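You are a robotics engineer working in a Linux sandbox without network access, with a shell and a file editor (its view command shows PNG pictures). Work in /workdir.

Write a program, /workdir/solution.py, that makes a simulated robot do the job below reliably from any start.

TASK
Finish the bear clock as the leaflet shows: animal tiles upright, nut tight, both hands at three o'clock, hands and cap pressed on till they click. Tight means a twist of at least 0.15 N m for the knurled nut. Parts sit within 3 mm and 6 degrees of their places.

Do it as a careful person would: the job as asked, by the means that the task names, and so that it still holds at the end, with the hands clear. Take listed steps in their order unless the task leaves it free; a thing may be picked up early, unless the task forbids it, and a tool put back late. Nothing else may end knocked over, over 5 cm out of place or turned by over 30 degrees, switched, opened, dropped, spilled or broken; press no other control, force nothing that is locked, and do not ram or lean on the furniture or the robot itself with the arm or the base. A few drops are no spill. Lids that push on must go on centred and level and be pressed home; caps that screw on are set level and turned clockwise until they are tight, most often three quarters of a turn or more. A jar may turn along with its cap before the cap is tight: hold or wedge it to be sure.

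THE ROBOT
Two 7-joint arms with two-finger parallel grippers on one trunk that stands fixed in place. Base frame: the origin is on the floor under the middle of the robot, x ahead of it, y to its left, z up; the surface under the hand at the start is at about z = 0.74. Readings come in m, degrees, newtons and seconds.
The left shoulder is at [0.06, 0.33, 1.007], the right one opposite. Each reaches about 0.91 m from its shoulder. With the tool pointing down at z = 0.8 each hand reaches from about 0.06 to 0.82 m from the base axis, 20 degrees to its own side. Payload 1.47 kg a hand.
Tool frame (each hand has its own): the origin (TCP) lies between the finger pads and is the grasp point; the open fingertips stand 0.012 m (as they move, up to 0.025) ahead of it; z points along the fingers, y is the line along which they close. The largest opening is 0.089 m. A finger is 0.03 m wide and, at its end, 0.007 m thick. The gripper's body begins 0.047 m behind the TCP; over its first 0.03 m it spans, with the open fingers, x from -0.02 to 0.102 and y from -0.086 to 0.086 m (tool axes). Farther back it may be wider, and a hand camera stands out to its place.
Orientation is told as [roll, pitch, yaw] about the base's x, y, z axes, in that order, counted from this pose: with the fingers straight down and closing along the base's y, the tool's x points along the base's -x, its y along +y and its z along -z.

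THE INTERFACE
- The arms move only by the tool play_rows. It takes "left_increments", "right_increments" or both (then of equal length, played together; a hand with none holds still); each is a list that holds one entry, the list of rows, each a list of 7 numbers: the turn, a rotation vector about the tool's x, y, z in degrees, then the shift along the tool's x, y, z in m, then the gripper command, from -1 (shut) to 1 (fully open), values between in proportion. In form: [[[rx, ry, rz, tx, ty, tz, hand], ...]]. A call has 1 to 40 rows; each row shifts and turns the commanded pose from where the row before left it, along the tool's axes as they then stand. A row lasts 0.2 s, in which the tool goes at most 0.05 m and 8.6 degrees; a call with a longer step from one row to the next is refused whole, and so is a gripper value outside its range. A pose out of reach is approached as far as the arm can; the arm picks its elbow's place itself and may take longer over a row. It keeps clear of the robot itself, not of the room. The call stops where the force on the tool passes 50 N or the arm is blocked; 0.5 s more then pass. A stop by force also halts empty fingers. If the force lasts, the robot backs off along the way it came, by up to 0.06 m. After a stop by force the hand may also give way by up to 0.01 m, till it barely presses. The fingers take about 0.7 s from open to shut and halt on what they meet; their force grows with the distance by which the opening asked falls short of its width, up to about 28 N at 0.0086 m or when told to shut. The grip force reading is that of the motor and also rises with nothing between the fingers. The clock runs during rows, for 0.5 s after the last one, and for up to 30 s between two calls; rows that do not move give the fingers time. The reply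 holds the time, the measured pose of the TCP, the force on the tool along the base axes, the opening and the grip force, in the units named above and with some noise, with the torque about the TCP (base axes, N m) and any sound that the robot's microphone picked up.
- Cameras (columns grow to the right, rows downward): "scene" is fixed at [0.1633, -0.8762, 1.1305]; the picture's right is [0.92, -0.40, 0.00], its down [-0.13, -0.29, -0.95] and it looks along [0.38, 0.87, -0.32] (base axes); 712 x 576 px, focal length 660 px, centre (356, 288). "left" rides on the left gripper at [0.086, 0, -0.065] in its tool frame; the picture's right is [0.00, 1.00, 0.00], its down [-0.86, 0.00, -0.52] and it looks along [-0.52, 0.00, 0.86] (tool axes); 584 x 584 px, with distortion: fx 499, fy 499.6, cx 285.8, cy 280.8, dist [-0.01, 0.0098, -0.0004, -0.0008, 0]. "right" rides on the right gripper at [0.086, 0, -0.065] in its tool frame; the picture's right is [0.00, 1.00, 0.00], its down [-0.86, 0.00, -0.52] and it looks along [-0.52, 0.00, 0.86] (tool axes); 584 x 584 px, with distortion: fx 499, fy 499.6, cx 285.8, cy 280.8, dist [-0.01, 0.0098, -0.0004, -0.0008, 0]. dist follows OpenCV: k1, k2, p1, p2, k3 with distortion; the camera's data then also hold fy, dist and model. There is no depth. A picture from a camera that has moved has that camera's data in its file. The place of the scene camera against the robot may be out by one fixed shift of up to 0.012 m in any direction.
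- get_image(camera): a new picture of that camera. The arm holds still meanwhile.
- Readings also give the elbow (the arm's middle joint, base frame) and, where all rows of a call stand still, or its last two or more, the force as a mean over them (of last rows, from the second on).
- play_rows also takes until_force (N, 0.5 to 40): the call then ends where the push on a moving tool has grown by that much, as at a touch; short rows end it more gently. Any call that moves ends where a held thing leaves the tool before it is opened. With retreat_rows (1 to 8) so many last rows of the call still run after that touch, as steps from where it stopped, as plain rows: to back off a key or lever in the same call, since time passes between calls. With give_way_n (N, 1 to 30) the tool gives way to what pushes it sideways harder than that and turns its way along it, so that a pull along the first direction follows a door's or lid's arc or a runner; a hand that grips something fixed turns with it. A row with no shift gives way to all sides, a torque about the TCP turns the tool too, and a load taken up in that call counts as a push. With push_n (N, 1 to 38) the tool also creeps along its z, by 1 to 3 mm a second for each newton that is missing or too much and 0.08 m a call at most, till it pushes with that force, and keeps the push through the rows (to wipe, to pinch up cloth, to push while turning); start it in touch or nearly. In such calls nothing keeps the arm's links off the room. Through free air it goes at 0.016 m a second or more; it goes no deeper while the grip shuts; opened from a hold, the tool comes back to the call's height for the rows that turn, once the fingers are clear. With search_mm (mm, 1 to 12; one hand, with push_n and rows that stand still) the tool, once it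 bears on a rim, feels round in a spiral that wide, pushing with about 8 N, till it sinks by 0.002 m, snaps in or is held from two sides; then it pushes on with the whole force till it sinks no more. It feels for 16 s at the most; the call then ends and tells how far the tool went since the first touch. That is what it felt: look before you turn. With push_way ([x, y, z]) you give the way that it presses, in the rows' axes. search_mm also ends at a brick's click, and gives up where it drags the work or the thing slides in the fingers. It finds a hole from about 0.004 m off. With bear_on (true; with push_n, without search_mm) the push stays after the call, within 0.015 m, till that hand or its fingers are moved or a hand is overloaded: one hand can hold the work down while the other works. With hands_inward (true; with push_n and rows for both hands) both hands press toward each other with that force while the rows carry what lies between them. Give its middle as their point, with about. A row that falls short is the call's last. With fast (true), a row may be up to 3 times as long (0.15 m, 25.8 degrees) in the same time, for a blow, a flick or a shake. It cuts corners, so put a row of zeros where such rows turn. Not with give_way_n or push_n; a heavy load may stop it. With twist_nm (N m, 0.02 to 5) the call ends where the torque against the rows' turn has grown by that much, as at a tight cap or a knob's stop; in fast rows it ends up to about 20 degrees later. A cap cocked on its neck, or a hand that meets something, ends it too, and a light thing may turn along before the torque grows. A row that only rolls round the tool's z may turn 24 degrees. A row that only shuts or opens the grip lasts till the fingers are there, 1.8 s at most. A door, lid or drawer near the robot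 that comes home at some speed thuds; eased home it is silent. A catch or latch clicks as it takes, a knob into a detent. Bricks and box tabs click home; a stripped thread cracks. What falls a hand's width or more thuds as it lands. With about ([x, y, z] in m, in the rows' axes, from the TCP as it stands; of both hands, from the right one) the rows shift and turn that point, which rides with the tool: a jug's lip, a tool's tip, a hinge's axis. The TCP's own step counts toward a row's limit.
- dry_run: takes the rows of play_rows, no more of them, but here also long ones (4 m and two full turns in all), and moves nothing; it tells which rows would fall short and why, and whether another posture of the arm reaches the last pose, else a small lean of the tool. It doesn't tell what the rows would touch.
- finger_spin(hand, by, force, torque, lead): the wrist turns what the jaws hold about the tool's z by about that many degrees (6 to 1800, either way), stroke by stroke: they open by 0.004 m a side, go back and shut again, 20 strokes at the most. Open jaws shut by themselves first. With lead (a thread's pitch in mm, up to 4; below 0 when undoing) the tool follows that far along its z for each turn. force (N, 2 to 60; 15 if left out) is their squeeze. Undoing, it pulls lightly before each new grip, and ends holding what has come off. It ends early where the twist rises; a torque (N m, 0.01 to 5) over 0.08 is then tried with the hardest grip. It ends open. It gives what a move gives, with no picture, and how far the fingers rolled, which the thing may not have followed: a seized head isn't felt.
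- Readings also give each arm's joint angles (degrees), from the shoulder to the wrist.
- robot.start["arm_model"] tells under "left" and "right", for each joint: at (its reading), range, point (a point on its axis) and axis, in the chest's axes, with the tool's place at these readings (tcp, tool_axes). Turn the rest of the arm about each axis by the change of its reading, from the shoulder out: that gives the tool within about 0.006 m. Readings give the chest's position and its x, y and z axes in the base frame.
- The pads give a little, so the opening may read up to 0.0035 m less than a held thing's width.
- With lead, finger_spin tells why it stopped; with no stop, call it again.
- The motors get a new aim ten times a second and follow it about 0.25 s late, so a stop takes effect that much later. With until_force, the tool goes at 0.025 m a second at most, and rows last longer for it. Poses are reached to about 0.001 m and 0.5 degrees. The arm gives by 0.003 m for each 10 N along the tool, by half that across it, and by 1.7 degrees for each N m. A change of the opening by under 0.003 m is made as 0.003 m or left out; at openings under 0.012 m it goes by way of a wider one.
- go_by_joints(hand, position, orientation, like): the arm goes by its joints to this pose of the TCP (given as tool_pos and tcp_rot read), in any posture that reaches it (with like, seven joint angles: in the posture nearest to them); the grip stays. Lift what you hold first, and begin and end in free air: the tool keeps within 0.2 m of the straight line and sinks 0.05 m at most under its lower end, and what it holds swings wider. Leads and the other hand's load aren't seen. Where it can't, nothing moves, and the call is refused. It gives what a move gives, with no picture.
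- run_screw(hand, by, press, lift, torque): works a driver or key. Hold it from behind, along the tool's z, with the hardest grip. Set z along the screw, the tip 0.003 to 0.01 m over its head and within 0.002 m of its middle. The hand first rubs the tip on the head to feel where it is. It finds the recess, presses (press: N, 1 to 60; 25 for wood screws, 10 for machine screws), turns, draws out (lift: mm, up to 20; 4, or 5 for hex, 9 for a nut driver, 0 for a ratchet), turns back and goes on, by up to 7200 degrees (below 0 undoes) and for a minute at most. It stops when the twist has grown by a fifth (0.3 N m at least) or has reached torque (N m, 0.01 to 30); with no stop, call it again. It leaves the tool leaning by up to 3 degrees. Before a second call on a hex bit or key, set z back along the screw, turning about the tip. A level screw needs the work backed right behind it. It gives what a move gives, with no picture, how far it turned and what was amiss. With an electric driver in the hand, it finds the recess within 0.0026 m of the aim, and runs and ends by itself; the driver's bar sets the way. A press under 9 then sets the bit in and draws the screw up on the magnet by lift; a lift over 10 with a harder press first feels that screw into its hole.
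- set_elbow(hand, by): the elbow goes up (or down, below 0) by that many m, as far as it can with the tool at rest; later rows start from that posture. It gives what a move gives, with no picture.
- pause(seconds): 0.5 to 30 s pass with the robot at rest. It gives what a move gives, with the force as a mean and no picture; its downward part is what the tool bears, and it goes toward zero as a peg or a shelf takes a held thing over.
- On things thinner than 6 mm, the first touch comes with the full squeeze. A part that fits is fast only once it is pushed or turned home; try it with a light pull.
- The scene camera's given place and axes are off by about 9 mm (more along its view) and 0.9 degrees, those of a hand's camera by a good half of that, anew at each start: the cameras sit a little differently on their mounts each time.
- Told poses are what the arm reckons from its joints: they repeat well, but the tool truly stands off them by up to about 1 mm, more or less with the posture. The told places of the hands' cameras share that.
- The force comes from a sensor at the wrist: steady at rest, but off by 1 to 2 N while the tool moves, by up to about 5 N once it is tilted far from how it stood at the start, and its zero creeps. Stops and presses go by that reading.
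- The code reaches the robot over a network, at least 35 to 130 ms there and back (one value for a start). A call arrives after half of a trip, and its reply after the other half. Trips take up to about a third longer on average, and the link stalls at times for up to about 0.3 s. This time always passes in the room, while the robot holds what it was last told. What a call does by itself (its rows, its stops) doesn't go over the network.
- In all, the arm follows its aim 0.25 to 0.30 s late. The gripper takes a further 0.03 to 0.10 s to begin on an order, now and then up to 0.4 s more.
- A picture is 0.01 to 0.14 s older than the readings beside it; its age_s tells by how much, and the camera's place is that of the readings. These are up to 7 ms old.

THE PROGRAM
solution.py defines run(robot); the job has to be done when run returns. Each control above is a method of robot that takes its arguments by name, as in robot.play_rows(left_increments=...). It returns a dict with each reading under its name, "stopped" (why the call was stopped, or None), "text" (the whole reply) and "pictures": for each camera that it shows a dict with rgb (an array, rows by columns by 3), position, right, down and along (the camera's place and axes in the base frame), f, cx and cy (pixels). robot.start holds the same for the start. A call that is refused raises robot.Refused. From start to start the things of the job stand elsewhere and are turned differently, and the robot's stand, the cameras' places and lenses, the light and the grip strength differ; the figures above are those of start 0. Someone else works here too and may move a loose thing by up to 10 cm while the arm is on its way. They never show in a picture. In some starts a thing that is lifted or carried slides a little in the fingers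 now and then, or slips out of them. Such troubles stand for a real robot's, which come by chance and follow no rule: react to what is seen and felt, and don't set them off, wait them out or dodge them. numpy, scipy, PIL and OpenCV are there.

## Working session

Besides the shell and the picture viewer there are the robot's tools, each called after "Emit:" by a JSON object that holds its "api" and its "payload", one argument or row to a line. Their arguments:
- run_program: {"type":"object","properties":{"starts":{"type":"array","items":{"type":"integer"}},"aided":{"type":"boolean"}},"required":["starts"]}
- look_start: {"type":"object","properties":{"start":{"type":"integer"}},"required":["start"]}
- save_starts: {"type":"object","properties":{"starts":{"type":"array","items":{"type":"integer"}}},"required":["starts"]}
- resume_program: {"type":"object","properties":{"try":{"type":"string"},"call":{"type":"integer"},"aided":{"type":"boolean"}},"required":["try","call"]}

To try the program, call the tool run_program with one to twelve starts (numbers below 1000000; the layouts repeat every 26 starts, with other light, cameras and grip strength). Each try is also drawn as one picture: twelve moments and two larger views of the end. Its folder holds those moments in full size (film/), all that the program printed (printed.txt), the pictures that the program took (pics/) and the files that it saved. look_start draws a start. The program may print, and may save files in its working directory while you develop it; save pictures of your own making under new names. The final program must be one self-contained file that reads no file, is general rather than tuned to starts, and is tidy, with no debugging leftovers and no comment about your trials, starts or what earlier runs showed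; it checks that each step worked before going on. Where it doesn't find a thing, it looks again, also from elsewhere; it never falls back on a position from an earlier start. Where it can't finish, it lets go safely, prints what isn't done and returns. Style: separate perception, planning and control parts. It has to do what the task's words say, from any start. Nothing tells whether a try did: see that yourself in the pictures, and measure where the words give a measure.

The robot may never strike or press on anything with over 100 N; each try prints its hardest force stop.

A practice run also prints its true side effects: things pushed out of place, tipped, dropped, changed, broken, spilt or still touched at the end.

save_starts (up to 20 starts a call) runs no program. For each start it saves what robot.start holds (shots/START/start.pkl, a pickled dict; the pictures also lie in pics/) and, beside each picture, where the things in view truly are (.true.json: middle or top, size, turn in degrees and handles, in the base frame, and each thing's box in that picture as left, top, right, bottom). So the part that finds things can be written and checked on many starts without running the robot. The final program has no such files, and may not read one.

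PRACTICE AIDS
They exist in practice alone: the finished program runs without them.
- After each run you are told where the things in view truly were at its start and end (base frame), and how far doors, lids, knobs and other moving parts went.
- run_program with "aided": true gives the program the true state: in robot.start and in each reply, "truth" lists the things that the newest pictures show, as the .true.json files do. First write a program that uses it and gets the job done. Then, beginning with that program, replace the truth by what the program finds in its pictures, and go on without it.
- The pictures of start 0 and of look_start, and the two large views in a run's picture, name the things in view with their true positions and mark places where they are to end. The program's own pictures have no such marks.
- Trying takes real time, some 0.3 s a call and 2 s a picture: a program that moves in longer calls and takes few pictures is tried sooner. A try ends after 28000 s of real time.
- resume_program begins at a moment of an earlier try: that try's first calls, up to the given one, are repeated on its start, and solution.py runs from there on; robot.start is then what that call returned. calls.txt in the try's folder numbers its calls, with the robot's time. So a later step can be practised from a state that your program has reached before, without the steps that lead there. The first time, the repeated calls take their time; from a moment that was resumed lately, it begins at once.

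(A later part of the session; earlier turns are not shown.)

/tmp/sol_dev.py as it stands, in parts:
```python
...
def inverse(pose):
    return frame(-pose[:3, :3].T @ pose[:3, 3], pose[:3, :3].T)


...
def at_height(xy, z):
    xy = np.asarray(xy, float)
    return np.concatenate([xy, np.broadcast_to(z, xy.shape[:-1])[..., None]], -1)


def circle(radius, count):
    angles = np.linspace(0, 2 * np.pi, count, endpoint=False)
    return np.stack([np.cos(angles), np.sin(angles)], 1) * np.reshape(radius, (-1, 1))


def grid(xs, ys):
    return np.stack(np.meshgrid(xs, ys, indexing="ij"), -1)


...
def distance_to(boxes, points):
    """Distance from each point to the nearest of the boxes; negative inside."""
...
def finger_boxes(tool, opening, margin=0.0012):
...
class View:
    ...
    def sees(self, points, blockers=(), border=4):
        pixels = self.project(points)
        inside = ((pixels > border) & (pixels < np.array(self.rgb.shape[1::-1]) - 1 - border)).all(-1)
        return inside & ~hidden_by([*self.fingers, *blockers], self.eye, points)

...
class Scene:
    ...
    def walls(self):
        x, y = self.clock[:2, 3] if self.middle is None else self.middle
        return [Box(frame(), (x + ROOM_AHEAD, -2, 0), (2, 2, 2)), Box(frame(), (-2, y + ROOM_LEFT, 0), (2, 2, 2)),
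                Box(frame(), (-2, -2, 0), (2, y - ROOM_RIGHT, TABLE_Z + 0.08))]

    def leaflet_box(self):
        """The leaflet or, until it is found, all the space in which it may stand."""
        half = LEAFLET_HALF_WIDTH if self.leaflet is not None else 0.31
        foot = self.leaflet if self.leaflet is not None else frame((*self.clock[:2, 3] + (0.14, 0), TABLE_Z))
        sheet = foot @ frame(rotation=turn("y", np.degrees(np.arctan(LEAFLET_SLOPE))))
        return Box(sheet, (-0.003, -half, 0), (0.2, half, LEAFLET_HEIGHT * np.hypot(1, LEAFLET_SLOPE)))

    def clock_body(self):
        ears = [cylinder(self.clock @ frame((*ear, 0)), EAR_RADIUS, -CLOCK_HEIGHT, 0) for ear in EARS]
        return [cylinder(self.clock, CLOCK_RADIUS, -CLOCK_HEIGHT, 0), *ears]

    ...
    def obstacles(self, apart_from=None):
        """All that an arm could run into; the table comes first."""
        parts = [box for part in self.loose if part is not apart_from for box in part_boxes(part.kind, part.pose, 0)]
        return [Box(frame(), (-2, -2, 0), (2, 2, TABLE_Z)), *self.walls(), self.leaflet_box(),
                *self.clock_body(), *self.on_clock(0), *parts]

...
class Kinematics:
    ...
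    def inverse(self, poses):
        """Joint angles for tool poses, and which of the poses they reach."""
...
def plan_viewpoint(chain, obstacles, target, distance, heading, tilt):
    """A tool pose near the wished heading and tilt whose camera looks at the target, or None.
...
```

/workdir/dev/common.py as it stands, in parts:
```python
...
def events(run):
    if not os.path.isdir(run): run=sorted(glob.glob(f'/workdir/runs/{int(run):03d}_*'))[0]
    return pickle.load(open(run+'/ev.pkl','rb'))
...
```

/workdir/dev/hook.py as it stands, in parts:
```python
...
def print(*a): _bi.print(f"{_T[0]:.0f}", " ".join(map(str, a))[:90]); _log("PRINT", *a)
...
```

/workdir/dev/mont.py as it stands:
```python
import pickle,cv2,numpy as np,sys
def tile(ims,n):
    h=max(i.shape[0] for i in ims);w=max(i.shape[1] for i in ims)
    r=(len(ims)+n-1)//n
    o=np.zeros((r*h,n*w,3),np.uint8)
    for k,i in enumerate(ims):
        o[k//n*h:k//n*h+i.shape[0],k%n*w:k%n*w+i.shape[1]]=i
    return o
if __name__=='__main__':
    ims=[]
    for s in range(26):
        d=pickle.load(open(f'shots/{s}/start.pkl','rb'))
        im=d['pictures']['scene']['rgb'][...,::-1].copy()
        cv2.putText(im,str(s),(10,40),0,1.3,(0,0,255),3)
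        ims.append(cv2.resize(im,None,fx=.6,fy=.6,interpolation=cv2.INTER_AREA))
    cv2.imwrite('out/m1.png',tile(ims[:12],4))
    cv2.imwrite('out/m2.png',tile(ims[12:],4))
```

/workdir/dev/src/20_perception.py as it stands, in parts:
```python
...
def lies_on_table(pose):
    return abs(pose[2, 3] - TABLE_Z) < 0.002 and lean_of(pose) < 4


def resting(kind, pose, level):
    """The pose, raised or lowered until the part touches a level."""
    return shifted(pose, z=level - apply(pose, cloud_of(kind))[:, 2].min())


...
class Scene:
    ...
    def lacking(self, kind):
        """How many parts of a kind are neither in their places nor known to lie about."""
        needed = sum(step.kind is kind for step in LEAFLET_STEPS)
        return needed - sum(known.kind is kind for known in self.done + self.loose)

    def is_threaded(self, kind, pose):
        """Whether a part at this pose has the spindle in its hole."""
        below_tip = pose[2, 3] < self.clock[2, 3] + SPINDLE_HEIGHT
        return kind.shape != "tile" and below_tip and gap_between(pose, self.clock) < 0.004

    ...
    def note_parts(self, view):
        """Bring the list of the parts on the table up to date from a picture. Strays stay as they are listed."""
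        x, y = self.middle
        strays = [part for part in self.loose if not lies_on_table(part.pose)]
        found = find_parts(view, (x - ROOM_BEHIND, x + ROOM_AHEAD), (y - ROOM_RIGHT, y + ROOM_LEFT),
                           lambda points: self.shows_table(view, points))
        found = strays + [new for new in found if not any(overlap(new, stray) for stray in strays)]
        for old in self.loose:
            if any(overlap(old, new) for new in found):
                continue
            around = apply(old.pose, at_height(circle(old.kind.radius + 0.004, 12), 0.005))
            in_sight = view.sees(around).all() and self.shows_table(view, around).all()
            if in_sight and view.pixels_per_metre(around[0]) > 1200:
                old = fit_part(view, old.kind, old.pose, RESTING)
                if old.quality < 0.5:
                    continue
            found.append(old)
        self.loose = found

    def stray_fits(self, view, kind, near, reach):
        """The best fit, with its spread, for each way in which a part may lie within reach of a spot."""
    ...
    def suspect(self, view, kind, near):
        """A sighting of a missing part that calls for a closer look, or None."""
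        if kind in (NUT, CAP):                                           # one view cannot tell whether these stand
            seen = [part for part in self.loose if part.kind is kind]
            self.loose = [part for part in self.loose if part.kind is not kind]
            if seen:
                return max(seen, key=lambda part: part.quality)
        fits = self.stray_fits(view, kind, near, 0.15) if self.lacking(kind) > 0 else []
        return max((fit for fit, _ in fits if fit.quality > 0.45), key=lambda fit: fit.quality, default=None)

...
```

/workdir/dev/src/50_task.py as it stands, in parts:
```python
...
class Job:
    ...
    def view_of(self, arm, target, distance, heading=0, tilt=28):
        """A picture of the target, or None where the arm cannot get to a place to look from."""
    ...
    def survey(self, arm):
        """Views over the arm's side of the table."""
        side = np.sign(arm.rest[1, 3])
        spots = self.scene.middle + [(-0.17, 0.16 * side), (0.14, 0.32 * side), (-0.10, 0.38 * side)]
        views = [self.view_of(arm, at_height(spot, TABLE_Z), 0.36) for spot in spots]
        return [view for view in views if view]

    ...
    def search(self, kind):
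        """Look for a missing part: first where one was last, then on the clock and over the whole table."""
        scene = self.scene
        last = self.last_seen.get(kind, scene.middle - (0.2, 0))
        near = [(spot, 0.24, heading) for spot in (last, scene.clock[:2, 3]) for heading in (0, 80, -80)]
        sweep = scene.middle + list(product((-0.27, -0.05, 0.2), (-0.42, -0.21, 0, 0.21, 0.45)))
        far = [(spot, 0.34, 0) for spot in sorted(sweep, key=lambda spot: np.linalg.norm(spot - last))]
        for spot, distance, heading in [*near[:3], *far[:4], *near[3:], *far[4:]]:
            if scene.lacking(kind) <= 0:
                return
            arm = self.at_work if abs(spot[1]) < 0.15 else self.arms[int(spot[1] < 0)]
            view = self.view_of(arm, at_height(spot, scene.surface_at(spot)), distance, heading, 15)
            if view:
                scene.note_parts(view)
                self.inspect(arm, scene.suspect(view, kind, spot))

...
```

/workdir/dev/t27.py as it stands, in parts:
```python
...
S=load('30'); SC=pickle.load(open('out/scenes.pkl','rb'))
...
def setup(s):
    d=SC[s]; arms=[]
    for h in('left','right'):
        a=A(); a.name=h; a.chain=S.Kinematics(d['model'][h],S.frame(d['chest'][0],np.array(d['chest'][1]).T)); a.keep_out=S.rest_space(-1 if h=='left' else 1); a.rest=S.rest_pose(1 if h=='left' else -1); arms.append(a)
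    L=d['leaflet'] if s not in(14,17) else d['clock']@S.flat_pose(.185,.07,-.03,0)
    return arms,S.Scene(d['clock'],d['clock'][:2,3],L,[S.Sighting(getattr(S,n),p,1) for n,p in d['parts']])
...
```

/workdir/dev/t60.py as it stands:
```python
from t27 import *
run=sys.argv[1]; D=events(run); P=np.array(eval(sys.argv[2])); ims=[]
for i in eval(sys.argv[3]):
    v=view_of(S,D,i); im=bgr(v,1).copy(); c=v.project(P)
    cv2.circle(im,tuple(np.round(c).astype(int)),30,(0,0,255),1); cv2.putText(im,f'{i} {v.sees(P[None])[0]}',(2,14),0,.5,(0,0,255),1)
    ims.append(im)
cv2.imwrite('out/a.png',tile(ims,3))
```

View /workdir/out/a.png

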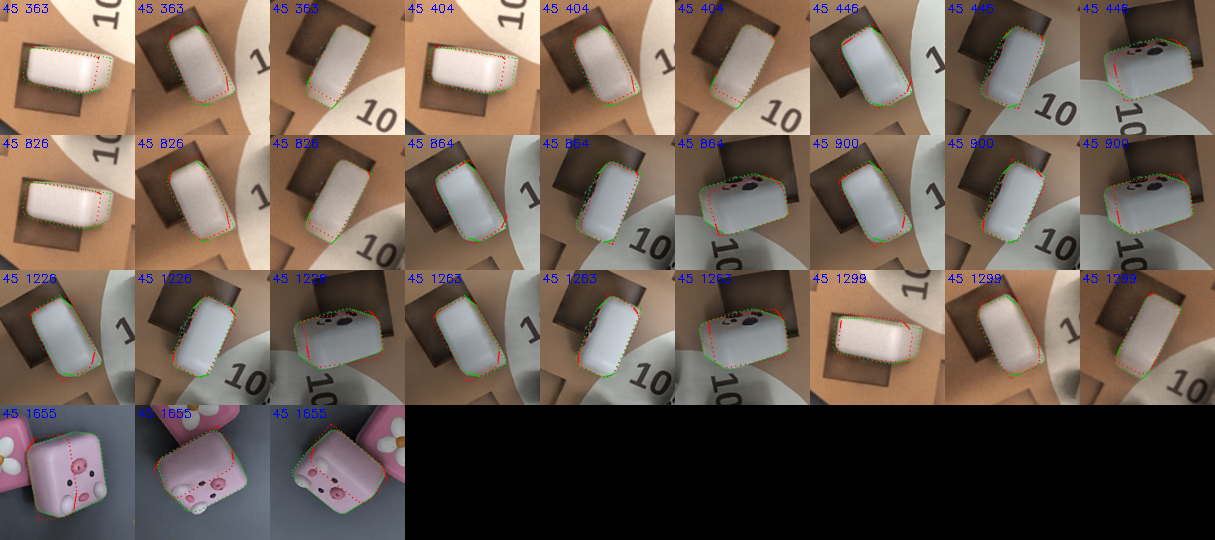

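```bash
cd /workdir; OMP_NUM_THREADS=1 python dev/t60.py runs/055_start7 "(0.735,0.132,0.751)" "[11,12,13]"; cat dev/common.py
```

```text
import sys,glob,json,pickle,time,os
sys.path.insert(0,'/workdir/dev')
import numpy as np,cv2
from mont import tile
np.set_printoptions(precision=2,suppress=True,linewidth=200)
def source(upto='99'):
    return ''.join(open(f).read() for f in sorted(glob.glob('/workdir/dev/src/*.py')) if os.path.basename(f)[:2]<=upto)
def load(upto='99'):
    import types
    m=types.ModuleType('sol'); sys.modules['sol']=m; open('/tmp/sol_dev.py','w').write(source(upto)); exec(compile(source(upto),'/tmp/sol_dev.py','exec'),m.__dict__); return m
def tool_of(S,read,h):
    return S.frame(read[h+'_tool_pos'],S.Rotation.from_euler('xyz',read[h+'_tcp_rot'],degrees=True).as_matrix()@np.diag([-1.,1,-1]))
def draw(S,im,view,kind,pose,col=(0,255,0),sc=1):
    c=S.joined(*S.part_contours(kind,S.apply(S.inverse(pose),view.eye)))
    for u in view.project(S.apply(pose,c.points)):
        cv2.circle(im,tuple(np.round(((u+.5)*sc-.5)*16).astype(int)),8,col,-1,cv2.LINE_AA,4)
def kinds(S): return {k.name:k for k in S.TILES+S.FITTINGS}
def events(run):
    if not os.path.isdir(run): run=sorted(glob.glob(f'/workdir/runs/{int(run):03d}_*'))[0]
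    return pickle.load(open(run+'/ev.pkl','rb'))
def view_of(S,D,i):
    e=D['ev'][i]; p=dict(e['pic']); p['rgb']=cv2.imdecode(p['rgb'],1)
    return S.View(p,D['mounts'][e['arm']],e['tool'],e['opening'])
def bgr(v,sc=1,gamma=1):
    im=(255*(v.rgb[...,::-1]/255)**gamma).astype(np.uint8).copy()
    return im if sc==1 else cv2.resize(im,None,fx=sc,fy=sc,interpolation=cv2.INTER_CUBIC)
def dots(im,px,col,sc=1):
    for u in px: cv2.circle(im,tuple(np.round(((u+.5)*sc-.5)*16).astype(int)),8,col,-1,cv2.LINE_AA,4)
def delta(S,a,b):
    e=S.inverse(a)@b
    return np.r_[e[:3,3]*1e3,S.Rotation.from_matrix(e[:3,:3]).as_rotvec(degrees=True)]
def crop(im,c,r):
    x,y=np.round(c).astype(int); return cv2.copyMakeBorder(im,r,r,r,r,0)[max(y,0):max(y,0)+2*r,max(x,0):max(x,0)+2*r]
```

View /workdir/out/a.png

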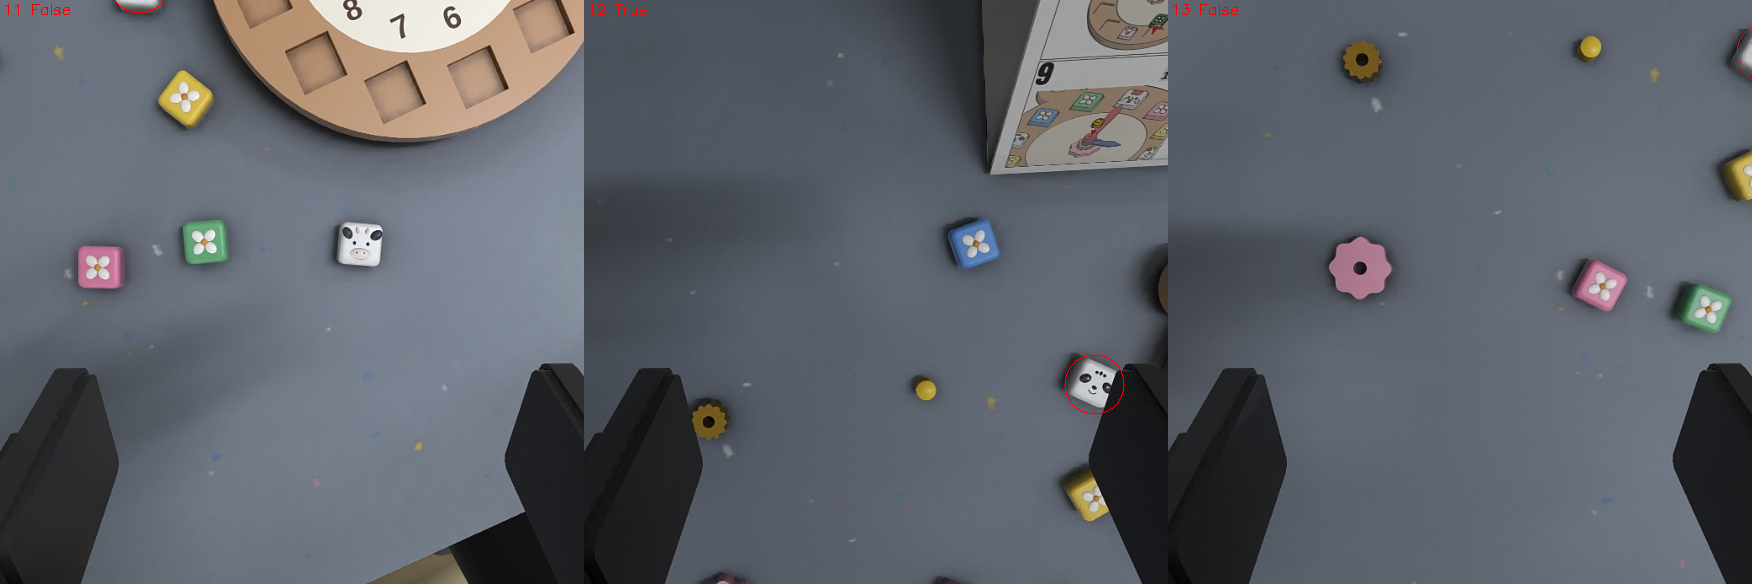

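```bash
cd /workdir; sed -n 107,122p runs/055_start7/log.txt | cut -c1-200; grep -h "STRAY" runs/05[2-5]_*/log.txt | awk '{print $NF}' | sort -n | uniq -c | tr '\n' ';'; echo; cat dev/hook.py | sed -n 1,200p | grep -n "def \|STRAY" 
```

```text
 182.3 #72 l go_by_   [686.4 -16.3 913.2] F [0.4, -0.4, 0.4] Mz -0.04 w 0.0887 J [ 22  49   1  58  25  68 -82]  
 182.3 #73 picture 32 left pose-aim [-0.14 -0.23  0.04  0.01 -0.1  -0.24]
 182.3    parts 0.6s []
 182.3    suspect panda tile (array([ 826.61, -109.38,  750.37]), 81, 0.71) 5.9s
 190.9 #74 l go_by_   [790.7 -79.6 847.5] F [-0.1, 0.0, 0.6] Mz 0.0 w 0.0887 J [ 28  68   0  46  12  33 -20]  
 190.9 #75 picture 33 left pose-aim [ 0.1   0.13 -0.13  0.16 -0.1   0.06]
 192.2 #76 l go_by_   [786.2 -86.  847. ] F [0.4, -0.4, 0.7] Mz 0.0 w 0.0887 J [30 66  0 48  1 30  0]  
 192.2 #77 picture 34 left pose-aim [-0.22 -0.18  0.26 -0.    0.1   0.14]
 193.4 #78 l go_by_   [782.9 -93.  848.6] F [-0.3, -0.5, 0.2] Mz 0.03 w 0.0887 J [ 32  67  -1  46 -11  33  19]  
 193.4 #79 picture 35 left pose-aim [ 0.71 -0.58 -1.04  0.07 -0.   -0.1 ]
 193.4 STRAY panda tile [ 809.06 -118.89  754.33] 94 0.51
 193.4 PRINT   stray lean 94 q 0.51 z 754
 193.4 PRINT panda tile no tip plan
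 193.4 PRINT   clearing False
 193.4 PLAN panda tile False None 1.6s
 193.4 PRINT panda tile FAILED
      2 0.51;      1 0.52;      4 0.53;      8 0.54;      7 0.55;      3 0.56;      2 0.57;      2 0.58;      2 0.6;      1 0.61;      3 0.62;      2 0.63;      1 0.64;      3 0.65;      1 0.66;      1 0.67;      2 0.68;      4 0.69;      6 0.7;      1 0.71;      4 0.72;      5 0.73;      2 0.74;      5 0.75;      2 0.76;      1 0.77;      4 0.78;      3 0.79;      4 0.8;      3 0.81;      5 0.82;      5 0.83;      9 0.84;      2 0.85;      6 0.86;      2 0.87;      5 0.88;     11 0.89;      4 0.9;      8 0.91;      2 0.92;      4 0.93;      4 0.94;      3 0.95;      2 0.97;      1 0.98;      2 0.99;      4 1.0;
9:def _log(*a): _bi.print(f"{_T[0]:6.1f}", *a, file=_LOG)
10:def print(*a): _bi.print(f"{_T[0]:.0f}", " ".join(map(str, a))[:90]); _log("PRINT", *a)
11:def _d(a, b):
16:def _c(self, control, **k):
26:def _p(self, camera):
31:def _l(self):
40:def _wrap(name, show):
42:    def g(*a, **k):
45:def _rec(v, *x): _EV[v.n]["fits"].append(x)
46:def _sp(r, t, v, *a, **k):
50:def _sh(r, t, v, kind, held, *a, **k):
53:def _sc(r, t, v, guess, *a, **k):
59:def _su(self, v, kind, near):
66:def _n(self, views, s):
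73:def _ss(r, t, arms, scene, step):
79:def best_fit(*a, **k):
82:def _iss(self, v, kind, seat, degrees):
90:def _htt(self, v, kind, seat):
95:def _snk(self, arm, kind, goal):
100:def _i(self, robot): _JOB.append(self); _init(self, robot)
103:def run(robot):
```

```bash
cd /workdir; cat dev/src/30_planning.py
```

```text
# ======================================================================================
# Planning
# ======================================================================================

# ---- The arm's reach and bulk ---------------------------------------------------------

class Kinematics:
    """One arm's chain. Postures are planned with the third joint at zero, which keeps the elbow up."""

    def __init__(self, model, chest):
        self.zero = np.radians(model["at"])
        self.points = apply(chest, model["point"])
        self.axes = unit(np.array(model["axis"], float) @ chest[:3, :3].T)
        self.tool = chest @ frame(model["tcp"], Rotation.from_matrix(np.array(model["tool_axes"]).T).as_matrix())
        self.shoulder = self.points[1]

    def forward(self, postures):
        """Tool poses, joint places and joint axes for rows of joint angles."""
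        angles = np.radians(postures) - self.zero
        moved = np.tile(np.eye(4), (len(angles), 1, 1))
        points, axes = [], []
        for point, axis, angle in zip(self.points, self.axes, angles.T):
            points.append(moved[:, :3, :3] @ point + moved[:, :3, 3])
            axes.append(moved[:, :3, :3] @ axis)
            moved[:, :3, :3] = moved[:, :3, :3] @ Rotation.from_rotvec(np.outer(angle, axis)).as_matrix()
            moved[:, :3, 3] = points[-1] - moved[:, :3, :3] @ point
        return moved @ self.tool, np.stack(points, 1), np.stack(axes, 1)

    def inverse(self, poses):
        """Joint angles for tool poses, and which of the poses they reach."""
        wrist = poses[:, :3, 3] + poses[:, :3, :3] @ WRIST - self.shoulder
        postures = np.tile([0.0, 20, 0, 100, 0, 75, 0], (len(poses), 1))
        postures[:, 0] = np.degrees(np.arctan2(wrist[:, 1], wrist[:, 0])) * np.sign(self.axes[0, 2])
        tools, _, axes = self.forward(postures)
        rest = tools[:, :3, :3].transpose(0, 2, 1) @ poses[:, :3, :3]
        roll = np.degrees(np.arctan2(rest[:, 1, 0] - rest[:, 0, 1], rest[:, 0, 0] + rest[:, 1, 1]))
        postures[:, 6] = roll * np.sum(axes[:, 6] * tools[:, :3, 2], 1)
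        free = [0, 1, 3, 4, 5, 6]
        for _ in range(20):
            tools, points, axes = self.forward(postures)
            twist = Rotation.from_matrix(poses[:, :3, :3] @ tools[:, :3, :3].transpose(0, 2, 1)).as_rotvec()
            error = np.concatenate([poses[:, :3, 3] - tools[:, :3, 3], 0.3 * twist], 1)
            slopes = np.concatenate([np.cross(axes, tools[:, None, :3, 3] - points), 0.3 * axes], 2)[:, free]
            damped = slopes @ slopes.transpose(0, 2, 1) + 1e-4 * np.eye(6)
            step = np.linalg.solve(damped, slopes @ error[..., None])[..., 0]
            postures[:, free] += np.degrees(step) / np.maximum(1, 2 * np.abs(step).max(1, keepdims=True))
            postures[:, 3] = np.maximum(postures[:, 3], 25)
        return wrap(postures), np.linalg.norm(error, axis=1) < 0.0005

    def strain(self, poses):
        """Postures for tool poses, and a cost that grows toward a straight elbow or wrist and the roll's ends."""
        postures, reached = self.inverse(poses)
        elbow, swivel, wrist, roll = postures[:, 3], np.abs(postures[:, 4]), postures[:, 5], np.abs(postures[:, 6])
        excess = np.stack([(55 - elbow) / 23, (elbow - 150) / 20, (swivel - 60) / 50, (30 - wrist) / 18,
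                           (wrist - 140) / 20, (roll - 110) / 45], 1).clip(0)
        return postures, np.where(reached & (excess.max(1) < 1), (excess ** 2).sum(1), np.inf)

    def clearance(self, postures, opening, obstacles, load=()):
        """The least gap between the obstacles and the arm, its gripper and what that holds."""
        tools, joints, _ = self.forward(postures)
        forearm = joints[:, 3:4] + (joints[:, 5:6] - joints[:, 3:4]) * np.linspace(0, 1, 5)[:, None]
        forearm_gap = distance_to(obstacles, forearm).min(1) - FOREARM_RADIUS
        return np.minimum(gripper_clearance(tools, opening, obstacles, load), forearm_gap)


def gripper_clearance(tools, opening, obstacles, load=()):
    balls = np.array([*gripper_balls(opening), *((*point, 0) for point in load)])
    centres = np.einsum("nij,kj->nki", tools[:, :3, :3], balls[:, :3]) + tools[:, None, :3, 3]
    return (distance_to(obstacles, centres) - balls[:, 3]).min(1)


def load_points(kind, held):
    """Points, in the tool's frame, that stand for a held part."""
    points = []
    for box in part_boxes(kind, np.eye(4), 0):
        points += product(*(np.linspace(a, b, 2 + int((b - a) / 0.015)) for a, b in zip(box.low, box.high)))
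    return apply(held, points)


def gripper_balls(opening):
    """Balls (x, y, z, radius) that enclose the gripper: tightly at the fingertips, amply farther back."""
    tip, inner = fingertip_reach(opening), opening / 2
    finger = [(x, inner + y, tip - back, 0) for x in np.linspace(-PAD_HALF_WIDTH, PAD_HALF_WIDTH, 5)
              for y, back in ((0, 0), (0.007, 0), (0.007, 0.008))]
    finger += [(x, inner + 0.005, tip - back, 0.009) for x in (-0.008, 0.008) for back in (0.016, 0.028)]
    finger += [(x, inner + 0.012, -0.023, 0.014) for x in (-0.007, 0.007)]
    finger += [(0, inner + 0.024, -0.050, 0.028), (0, 0.030, -0.080, 0.034)]
    body = [(0, 0, -0.115, 0.052), (0, 0, -0.165, 0.055), (0, 0, -0.225, 0.060), (0.092, 0, -0.081, 0.031),
            (0.060, 0, -0.110, 0.025), (-0.045, 0, -0.088, 0.027), (-0.045, 0, -0.112, 0.027)]
    return [*finger, *((x, -y, z, radius) for x, y, z, radius in finger), *body]


def rest_pose(side):
    """Where an arm waits; side is 1 for the left one and -1 for the right."""
    return tool_pose((0.32, 0.34 * side, TABLE_Z + 0.29), 0, 0)


def rest_space(side):
    return Box(rest_pose(side) @ frame(rotation=turn("x", 180)), (-0.4, -0.09, -0.04), (0.13, 0.09, 0.5), 0.05)


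def tool_pose(position, heading, tilt):
    """Fingers down with the camera toward `heading`; a positive tilt leans the fingers toward the camera."""
    return frame(position, turn("z", heading) @ turn("y", -tilt) @ np.diag([1.0, -1.0, -1.0]))


def untilted(tool):
    return tool_pose(tool[:3, 3], np.degrees(np.arctan2(tool[0, 1], -tool[1, 1])), 0)


# ---- Routes ---------------------------------------------------------------------------

def plan_route(chain, start, goal, opening, obstacles, load=()):
    """Postures that lead from the tool pose start to goal, as low as the obstacles allow, or None."""
    ends, reached = chain.inverse(np.array([start, goal]))
    if not reached[1]:
        return None
    margin = min(0.018, chain.clearance(ends, opening, obstacles, load).min() - 0.002)
    levels = TABLE_Z + np.array([0.0, 0.10, 0.13, 0.17, 0.22, 0.32])
    for tilt, pull, level in product((1.0, 0.4), (0.0, 0.10, 0.20), levels):
        rise, fall = (shifted(between(untilted(end), end, tilt), z=max(0, level - end[2, 3])) for end in (start, goal))
        detour = [shifted(rise, -pull), shifted(fall, -pull)] if pull else []
        for corners in ([rise, *detour], [*detour, fall], [rise, *detour, fall]):
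            postures, reached = chain.inverse(np.array([*corners, goal]))
            path = [ends[0]]
            for posture in postures:
                if np.abs(posture - path[-1]).max() > 0.01:
                    path.append(posture)
            steps = [np.linspace(a, b, 2 + int(np.abs(b - a).max() / 1.5)) for a, b in zip(path, path[1:])]
            swept = np.concatenate([ends, *steps])
            if reached.all() and chain.clearance(swept, opening, obstacles, load).min() >= margin:
                return path[1:]
    return None


def plan_carry(chain, start, goal, opening, obstacles, load):
    """Tool poses, one per row, that carry a load slowly and low along a straight line, or None."""
    ends, _ = chain.inverse(np.array([start, goal]))
    count = 2 + int(max(gap_between(start, goal) / 0.02, np.abs(ends[1] - ends[0]).max() / 6))
    poses = chain.forward(np.linspace(*ends, count))[0]
    poses[:, :2, 3] = np.linspace(start[:2, 3], goal[:2, 3], count)
    levels = min(start[2, 3], goal[2, 3]) + np.arange(0, 0.15, 0.004)
    gaps = []
    for level in levels:
        poses[:, 2, 3] = level
        gaps.append(gripper_clearance(poses, opening, obstacles, load))
    tight = np.array(gaps) < np.minimum(0.012, gaps[-1] - 0.002)
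    lowest = np.where(tight, levels[:, None] + 0.004, levels[0]).max(0)
    apart = np.abs(np.arange(count)[:, None] - np.arange(count))
    poses[:, 2, 3] = (lowest - 0.012 * np.maximum(apart - 1, 0)).max(1)
    postures, strain = chain.strain(poses)
    if not np.isfinite(strain).all() or chain.clearance(postures, opening, obstacles, load).min() < 0.004:
        return None
    first = shifted(start, z=max(0, poses[0, 2, 3] - start[2, 3]))
    last = shifted(goal, z=max(0, poses[-1, 2, 3] - goal[2, 3]))
    corners = [start, first, first, *poses[1:-1], last, last, goal, goal]
    return [pose for a, b in zip(corners, corners[1:]) for pose in paced(a, b, 0.025, 8.4)]


def plan_viewpoint(chain, obstacles, target, distance, heading, tilt):
    """A tool pose near the wished heading and tilt whose camera looks at the target, or None.

    The heading counts from the direction in which the arm reaches out.
    """
    outward = np.degrees(np.arctan2(*(np.asarray(target) - chain.shoulder)[1::-1]))
    poses, costs = [], []
    for more_heading in range(-60, 61, 15):
        for more_tilt in range(-30, 21, 10):
            pose = tool_pose((0, 0, 0), outward + heading + more_heading, tilt + more_tilt)
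            poses.append(shifted(pose, *(target - apply(pose, CAMERA_PLACE + distance * CAMERA_VIEW))))
            costs.append((more_heading / 30) ** 2 + (more_tilt / 15) ** 2)
    postures, strain = chain.strain(np.array(poses))
    costs = np.where(chain.clearance(postures, FULL_OPENING, obstacles) > 0.025, costs + 2 * strain, np.inf)
    return poses[int(costs.argmin())] if np.isfinite(costs.min()) else None


# ---- Grasps ---------------------------------------------------------------------------

HOVER = 0.045                                    # height over a grasp from which the camera checks it
JAW_PLAY = 0.011                                 # how much wider than a part the fingers open
GRIP_HEIGHT = {                                  # of the fingertips over a part's foot
    "tile": 0.0058, "rosette": 0.0025, "nut": 0.003, "hand": 0.0038, "cap": 0.003}
ANY_TILT = (0, 10, 20, 27, 33, 38, 42, 46, 52, -10, -20)

# The arm takes the part with the tool at `grasp` in the part's frame, and carries it to the pose `target`.
Transfer = namedtuple("Transfer", "arm part grasp target cost")


def cheapest(plans):
    return min(filter(None, plans), key=lambda plan: plan.cost, default=None)


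def grasp_pose(kind, heading, tilt, tip_height, along_pad):
    """The tool with the lowest corners of its pads tip_height over the origin's level, which lies under along_pad."""
    pose = tool_pose((0, 0, 0), heading, tilt)
    tip = fingertip_reach(kind.width)
    middle = apply(pose, (along_pad, 0, tip))
    lowest = apply(pose, (-PAD_HALF_WIDTH * np.sign(tilt), 0, tip))
    return shifted(pose, -middle[0], -middle[1], tip_height - lowest[2])


def grasp_choices(kind, tilts, tip_height, skews=(0,)):
    """Grasps on an upright part, and a cost for each. With no skew the pads lie flat on it."""
    grasps, costs = [], []
    for heading, skew, tilt in product(np.arange(kind.flats[0], 360, kind.flats[1]), skews, tilts):
        grasps.append(grasp_pose(kind, heading + skew, tilt, tip_height, -0.9 * PAD_HALF_WIDTH * np.tanh(tilt / 20)))
        blade_hidden = (1 - np.cos(np.radians(heading))) / 4 + abs(np.sin(np.radians(heading))) if kind.blade else 0
        costs.append((tilt / (35 if tilt > 0 else 15)) ** 2 + abs(skew) / 10 + blade_hidden)
    return np.array(grasps), np.array(costs)


def centred_between_pads(kind, held, opening):
    """A part's pose in the tool once the closing pads have centred it and, if they got that far, squared it."""
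    if kind.shape in ("tile", "rosette", "hand") and opening < kind.width + 0.0015:
        across = np.degrees(np.arctan2(held[1, 1], held[1, 0]))
        held = held @ flat_pose(0, 0, 0, wrap(across - kind.flats[0], kind.flats[1]))
    return shifted(held, y=-held[1, 3])


def jaw_opening(kind, grasp):
    """How wide the fingers open for a grasp."""
    across = np.abs(grasp[:2, 1]).sum() if kind.shape == "tile" else 1.0
    return kind.width * (0.3 + 0.7 * across) + JAW_PLAY


def rate_poses(chain, poses, opening, obstacles):
    """The cost of lowering the tool to each pose, with the roll it takes; infinite where that cannot be done."""
    _, first, repeats = np.unique(np.round(poses.reshape(len(poses), -1), 5) + 0.0, axis=0,
                                  return_index=True, return_inverse=True)
    poses = poses[first]
    postures, costs = chain.strain(poses)
    fit = np.flatnonzero(np.isfinite(costs))
    if len(fit):
        above, strain = chain.strain(np.array([shifted(pose, z=HOVER + 0.015) for pose in poses[fit]]))
        gaps = [chain.clearance(postures[fit] + share * (above - postures[fit]), opening, obstacles)
                for share in (0, 0.15, 0.5, 1)]
        cramped = np.clip(1 - gaps[1] / 0.009, 0, 1)
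        costs[fit] += np.where(np.min(gaps, 0) > 0.0004, 0.3 * strain + 3 * cramped ** 2, np.inf)
    return costs[repeats.ravel()], postures[repeats.ravel(), 6]


def plan_transfer(arms, scene, part, targets, grasps, awkward):
    """The cheapest way for one arm to carry a part to one of the target poses by one of the grasps, or None."""
    plans, tools = [], part.pose @ grasps
    opening = max(jaw_opening(part.kind, grasp) for grasp in grasps)
    for arm in arms:
        obstacles = [*scene.obstacles(apart_from=part), arm.keep_out]
        pick, pick_roll = rate_poses(arm.chain, tools, opening, obstacles)
        pick[gripper_clearance(tools, part.kind.width, obstacles) < 0.001] = np.inf      # the pads would catch more
        for tried in scene.tried:
            pick += [2 * (gap_between(tried, tool) < 0.01 and angle_between(tried, tool) < 25) for tool in tools]
        usable = np.flatnonzero(np.isfinite(pick))
        if not len(usable) or not targets:
            continue
        places = (np.array(targets)[:, None] @ grasps[usable]).reshape(-1, 4, 4)
        place, place_roll = (values.reshape(len(targets), -1)
                             for values in rate_poses(arm.chain, places, opening, obstacles))
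        costs = (pick + awkward)[usable] + place + np.abs(place_roll - pick_roll[usable]) / 600
        target, grasp = np.unravel_index(costs.argmin(), costs.shape)
        cost, grasp = costs.min() + 3 * gap_between(part.pose, targets[target]), grasps[usable[grasp]]
        if np.isfinite(cost):
            way_there = plan_route(arm.chain, arm.rest, shifted(part.pose @ grasp, z=HOVER), opening, obstacles)
            plans.append(Transfer(arm, part, grasp, targets[target], cost if way_there else cost + 5))
    return cheapest(plans)


def plan_seating(arms, scene, part, step):
    """A transfer straight to the part's seat. What is screwed or pressed on needs an upright tool."""
    kind = step.kind
    targets = [scene.clock @ step.seat @ flat_pose(0, 0, 0, yaw) for yaw in np.arange(0, 360, kind.symmetry or 15)]
    tilts = ANY_TILT if kind.shape in ("tile", "rosette") else (0,)
    return plan_transfer(arms, scene, part, targets, *grasp_choices(kind, tilts, GRIP_HEIGHT[kind.shape]))


def free_spot(scene, kind, near, apart_from=None):
    """The place on the bare table, near a wished one, that has room for a part and the fingers round it."""
    x, y = scene.middle
    spots = grid(np.arange(x - ROOM_BEHIND + 0.07, x + 0.1, 0.01), np.arange(y - 0.35, y + 0.35, 0.01))
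    spots = at_height(spots, TABLE_Z).reshape(-1, 3)
    room = distance_to(scene.obstacles(apart_from)[1:], spots + (0, 0, MM))
    wanted = max(0.055, kind.blade + 0.015)
    return spots[np.argmin(np.linalg.norm(spots[:, :2] - near, axis=1) + 20 * np.maximum(wanted - room, 0))]


def plan_staging(arms, scene, part, step):
    """A transfer to a place on the table from which the part can be seated, or None."""
    kind, plans = part.kind, []
    spot = free_spot(scene, kind, (scene.clock[0, 3] - 0.22, 0), part)
    others = replace(scene, loose=[other for other in scene.loose if other is not part])
    tip_height = min(GRIP_HEIGHT[kind.shape], 0.0038) if lies_on_table(part.pose) else GRIP_HEIGHT[kind.shape] + 0.001
    square, skewed = (grasp_choices(kind, ANY_TILT, tip_height, skews) for skews in ((0,), range(-36, 37, 6)))
    for yaw in np.arange(0, kind.symmetry or 1, 45):
        staged = part._replace(pose=flat_pose(*spot, yaw))
        second = plan_seating(arms, others, staged, step)
        targets = [staged.pose @ flat_pose(0, 0, 0, more) for more in np.arange(0, 360, kind.symmetry or 15)]
        first = second and (plan_transfer(arms, scene, part, targets, *square)
                            or plan_transfer(arms, scene, part, targets, *skewed))
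        if first:
            plans.append(first._replace(cost=first.cost + second.cost))
    return cheapest(plans)


def footing(scene, part):
    """The frame in which a fallen part lies: on the surface under it, with x toward its top or along a flat."""
    spot, on_side = middle_of(part)[:2], lean_of(part.pose) < 135
    level = max(apply(part.pose, cloud_of(part.kind))[:, 2].min(), scene.surface_at(spot))
    heading = np.degrees(np.arctan2(*part.pose[1::-1, 2])) if on_side else yaw_of(part.pose) + part.kind.flats[0]
    return flat_pose(*spot, level, heading), on_side


def leaves_elbow_room(scene, tool):
    """Whether the wrist keeps well off the walls. With the tool laid far over, the arm swings its elbow out."""
    return distance_to(scene.walls(), apply(tool, [WRIST]))[0] > FOREARM_RADIUS + 0.09


def plan_righting(arms, scene, part):
    """A transfer that tips a fallen part so far that it topples from face to side, or from its side onto its foot."""
    kind, (under, on_side) = part.kind, footing(scene, part)
    headings, along_pad = ((0,), -0.009) if on_side else (range(0, 360, kind.flats[1]), 0.0)
    for first, last in ((0, 56), (-10, 48), (10, 61), (20, 61)) if on_side else ((-17, 61),):
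        plans = []
        for arm, heading in product(arms, headings):
            places = [free_spot(scene, kind, (ahead, 0.7 * arm.rest[1, 3]), part) for ahead in (0.52, 0.62, 0.72)]
            grasp = inverse(part.pose) @ under @ grasp_pose(kind, heading, first, 0.0015, along_pad)
            release = shifted(grasp_pose(kind, 0, last, 0.0015, along_pad), 0.02)        # it topples toward the wrist
            tools = [flat_pose(*place, outward) @ release for place, outward in product(places, range(-90, 91, 15))]
            targets = [tool @ inverse(grasp) for tool in tools if leaves_elbow_room(scene, tool)]
            targets = [max(target, resting(kind, target, TABLE_Z), key=lambda pose: pose[2, 3]) for target in targets]
            plans.append(plan_transfer([arm], scene, part, targets, grasp[None], 0))
        if any(plans):
            return cheapest(plans)
    return None


def plan_clearing(arms, scene, part):
    """A transfer that brings a fallen part, as it lies, to a place on the table where it can be righted, or None."""
    kind, (under, on_side) = part.kind, footing(scene, part)
    others = replace(scene, loose=[other for other in scene.loose if other is not part])
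    places = [free_spot(scene, kind, (0.5, 0.7 * arm.rest[1, 3]), part) for arm in arms]
    lie = inverse(under) @ part.pose
    targets = [flat_pose(*place, yaw) @ lie for place, yaw in product(places, range(-90, 91, 30))]
    targets = [target for target in targets if plan_righting(arms, others, part._replace(pose=target))]
    ways = np.array(list(product(range(0, 360, 180 if on_side else kind.flats[1]), ANY_TILT,
                                 (0.0015, middle_of(part)[2] - under[2, 3] - 0.003), (-0.009, 0, 0.009))))
    grasps = np.array([inverse(part.pose) @ under @ grasp_pose(kind, *way) for way in ways])
    awkward = (ways[:, 1] / 35) ** 2 + 30 * np.abs(ways[:, 3])
    return plan_transfer(arms, scene, part, targets, grasps, awkward)


def plan_step(arms, scene, step):
    """The next transfer for a step, and whether it ends in the seat; (None, False) if there is none."""
    parts = [part for part in scene.loose if part.kind is step.kind]
    for part in parts:
        if has_fallen_over(part.pose):
            return plan_righting(arms, scene, part) or plan_clearing(arms, scene, part), False
    direct = cheapest(plan_seating(arms, scene, part, step) for part in parts)
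    if direct and scene.is_threaded(step.kind, direct.part.pose):
        return direct, True
    if direct and lean_of(direct.part.pose) > 4:
        direct = None
    if direct and direct.cost < 3.5:
        return direct, True
    staging = cheapest(plan_staging(arms, scene, part, step) for part in parts)
    if direct and (staging is None or direct.cost < staging.cost + 1):
        return direct, True
    return staging, False
```

```bash
cd /workdir; cat > dev/t61.py <<'E'
from t27 import *
import glob
# coverage of survey views (recorded) : map in the clock-middle frame
runs=sorted(glob.glob('runs/04[0-9]_*/ev.pkl'))[-6:]+['runs/055_start7/ev.pkl']
print(runs)
def cover(views,mid):
    xy=S.grid(np.arange(-0.32,0.26,0.005),np.arange(-0.5,0.55,0.005))+mid
    n=np.zeros(xy.shape[:2],int)
    for v in views:
        ok=np.ones(xy.shape[:2],bool)
        for o in S.circle(0.02,8): ok&=v.sees(S.at_height(xy+o,S.TABLE_Z+0.008))
        n+=ok
    return xy,n
ims=[]
s=7; arms,sc=setup(s); D=events('runs/055_start7'); e0=D['ev'][0]
def planned(arm,spots):
    out=[]
    for spot in spots:
        pose=S.plan_viewpoint(arm.chain,[*S.replace(sc,loose=[],leaflet=None).obstacles(),arm.keep_out],S.at_height(spot,S.TABLE_Z),0.36,0,28)
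        if pose is None: print('none',spot-sc.middle); continue
        v=view_of(S,D,12); cam=S.inverse(v.tool)@v.pose
        v.pose=pose@cam; v.tool=pose; v.fingers=S.finger_boxes(pose,0.089); out.append(v)
    return out
sets={'old':[(-0.17,0.16),(0.14,0.32),(-0.10,0.38)],'new':eval(sys.argv[1])}
for s in (7,0,14,20):
  arms,sc=setup(s)
  for name,sp in sets.items():
    vs=[]
    for arm,side in zip(arms,(1,-1)): vs+=planned(arm,[sc.middle+(x,y*side) for x,y in sp])
    xy,n=cover(vs,sc.middle)
    im=np.array([(0,0,160),(0,200,200),(0,200,0),(0,120,0),(0,80,0),(0,60,0),(0,60,0)],np.uint8)[np.minimum(n,6)]
    im[S.distance_to([*sc.walls(),sc.leaflet_box(),*sc.clock_body()],S.at_height(xy,S.TABLE_Z+0.005))<0.015]=90
    im=cv2.resize(im,None,fx=3,fy=3,interpolation=cv2.INTER_NEAREST)
    for d in SC.values() if isinstance(SC,dict) else SC:
        for _,p in d['parts']:
            q=(p[:2,3]-d['clock'][:2,3]-(-0.32,-0.5))/0.005*3; cv2.circle(im,(int(q[1]),int(q[0])),2,(255,255,255),-1)
    ims.append(np.ascontiguousarray(im[::-1,::-1]))
cv2.imwrite('out/a.png',tile(ims,2))
E
OMP_NUM_THREADS=1 python dev/t61.py "[(-0.17,0.16),(0.06,0.2),(0.14,0.32),(-0.10,0.38)]"
```

```text
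['runs/049_start14/ev.pkl', 'runs/049_start2021/ev.pkl', 'runs/049_start2030/ev.pkl', 'runs/049_start2037/ev.pkl', 'runs/049_start3/ev.pkl', 'runs/049_start43/ev.pkl', 'runs/055_start7/ev.pkl']
```

View /workdir/out/a.png

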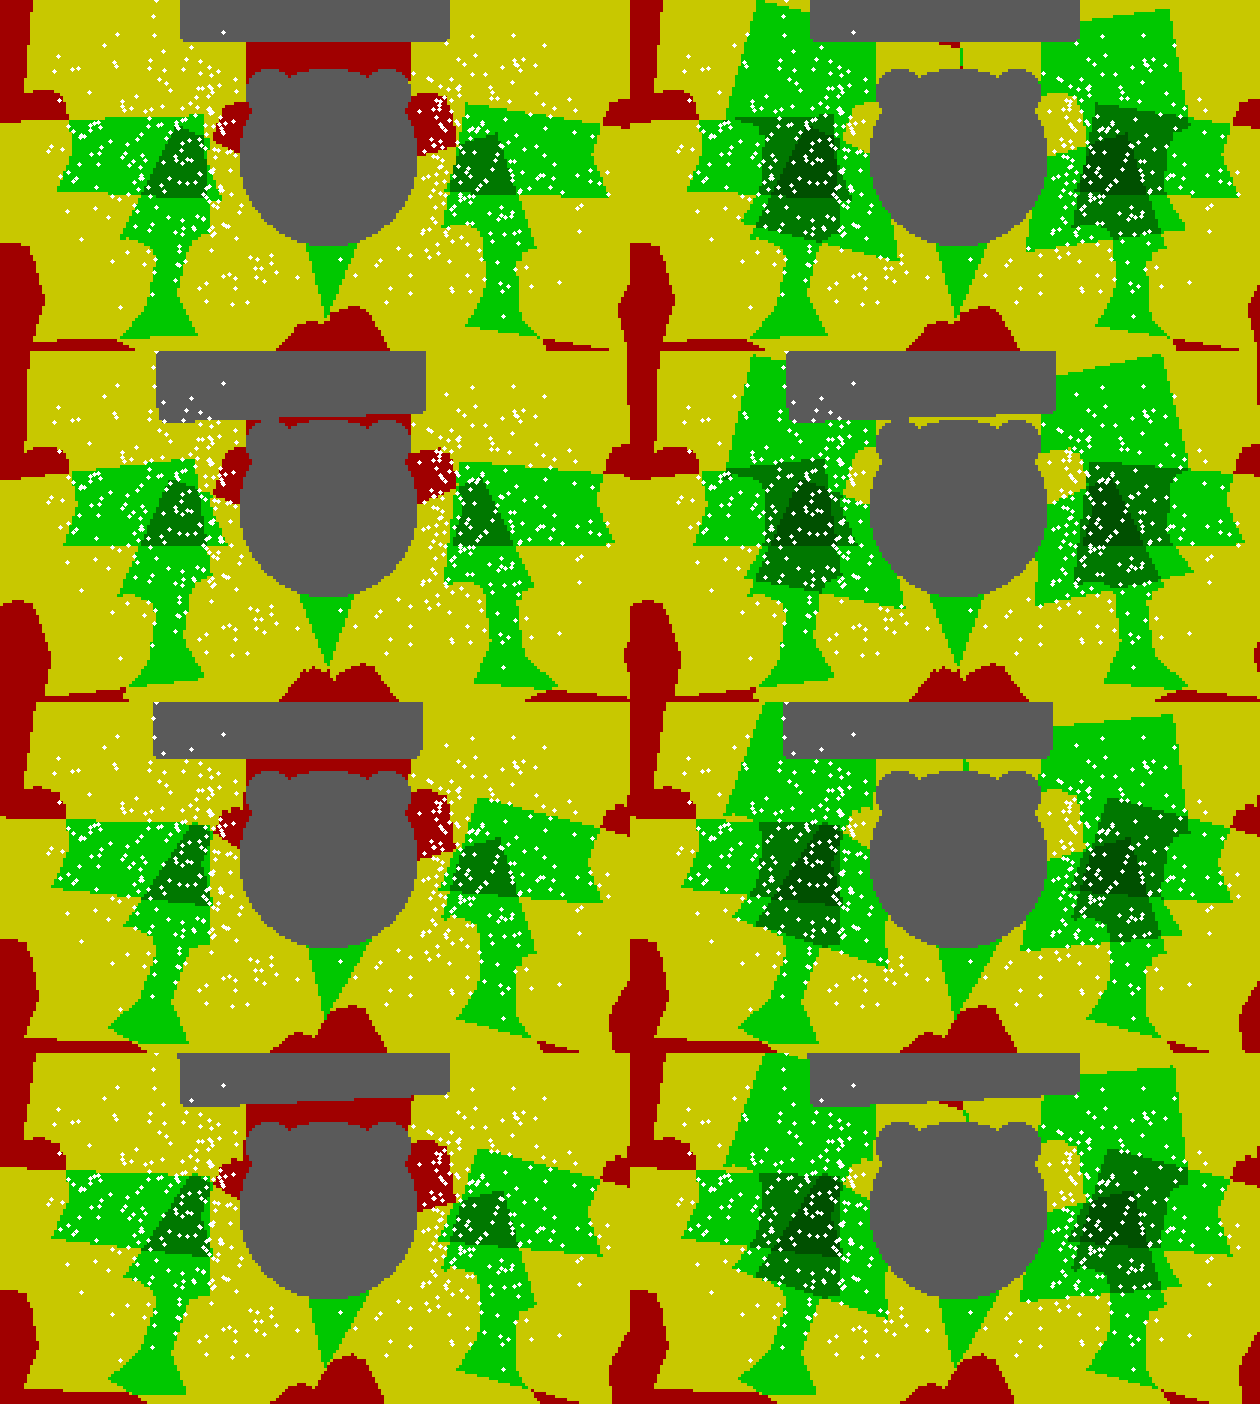

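```bash
cd /workdir; python - <<'E'
import re
def sub(f,a,b):
    s=open(f).read(); assert s.count(a)==1,(f,a,s.count(a)); open(f,'w').write(s.replace(a,b))
P='dev/src/20_perception.py'; T='dev/src/50_task.py'
sub(T,'''        side = np.sign(arm.rest[1, 3])
        spots = self.scene.middle + [(-0.17, 0.16 * side), (0.14, 0.32 * side), (-0.10, 0.38 * side)]
''','''        side = (1, np.sign(arm.rest[1, 3]))
        spots = self.scene.middle + np.multiply([(-0.17, 0.16), (0.06, 0.20), (0.14, 0.32), (-0.10, 0.38)], side)
''')
sub(T,'''            if scene.lacking(kind) <= 0:
                return
''','''            if scene.has_found(kind):
                return
''')
sub(P,'''def resting(kind, pose, level):''','''def is_doubtful(part):
    return part.quality < 0.6 and not lies_on_table(part.pose)


def resting(kind, pose, level):''')
sub(P,'''    def is_threaded(self, kind, pose):''','''    def has_found(self, kind):
        """Whether all parts of a kind are accounted for beyond doubt."""
        return self.lacking(kind) <= 0 and not any(part.kind is kind and is_doubtful(part) for part in self.loose)

    def is_threaded(self, kind, pose):''')
sub(P,'''            found.append(old)
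        self.loose = found
''','''            found.append(old)
        self.loose = found
        self.loose = [part for part in found if not (is_doubtful(part) and self.lacking(part.kind) < 0)]
''')
sub(P,'''            seen = [part for part in self.loose if part.kind is kind]
            self.loose = [part for part in self.loose if part.kind is not kind]
            if seen:
                return max(seen, key=lambda part: part.quality)
''','''            seen = [part for part in self.loose if part.kind is kind and not is_doubtful(part)]
            if seen:
                self.loose = [part for part in self.loose if part.kind is not kind]
                return max(seen, key=lambda part: part.quality)
''')
E
grep -n "panda" -r runs/04[5-8]_*/log.txt | grep -i "suspect" | cut -c1-160 | head -20; for f in runs/04[5-8]_*/log.txt; do n=$(awk '/PLAN/{c++} /suspect/{s++} /PRINT/{p++} END{print s+0, p+0}' $f); echo $f $n; done
```

```text
runs/04[5-8]_*/log.txtgrep: runs/04[5-8]_*/log.txt: No such file or directory
awk: fatal: cannot open file `runs/04[5-8]_*/log.txt' for reading: No such file or directory
```

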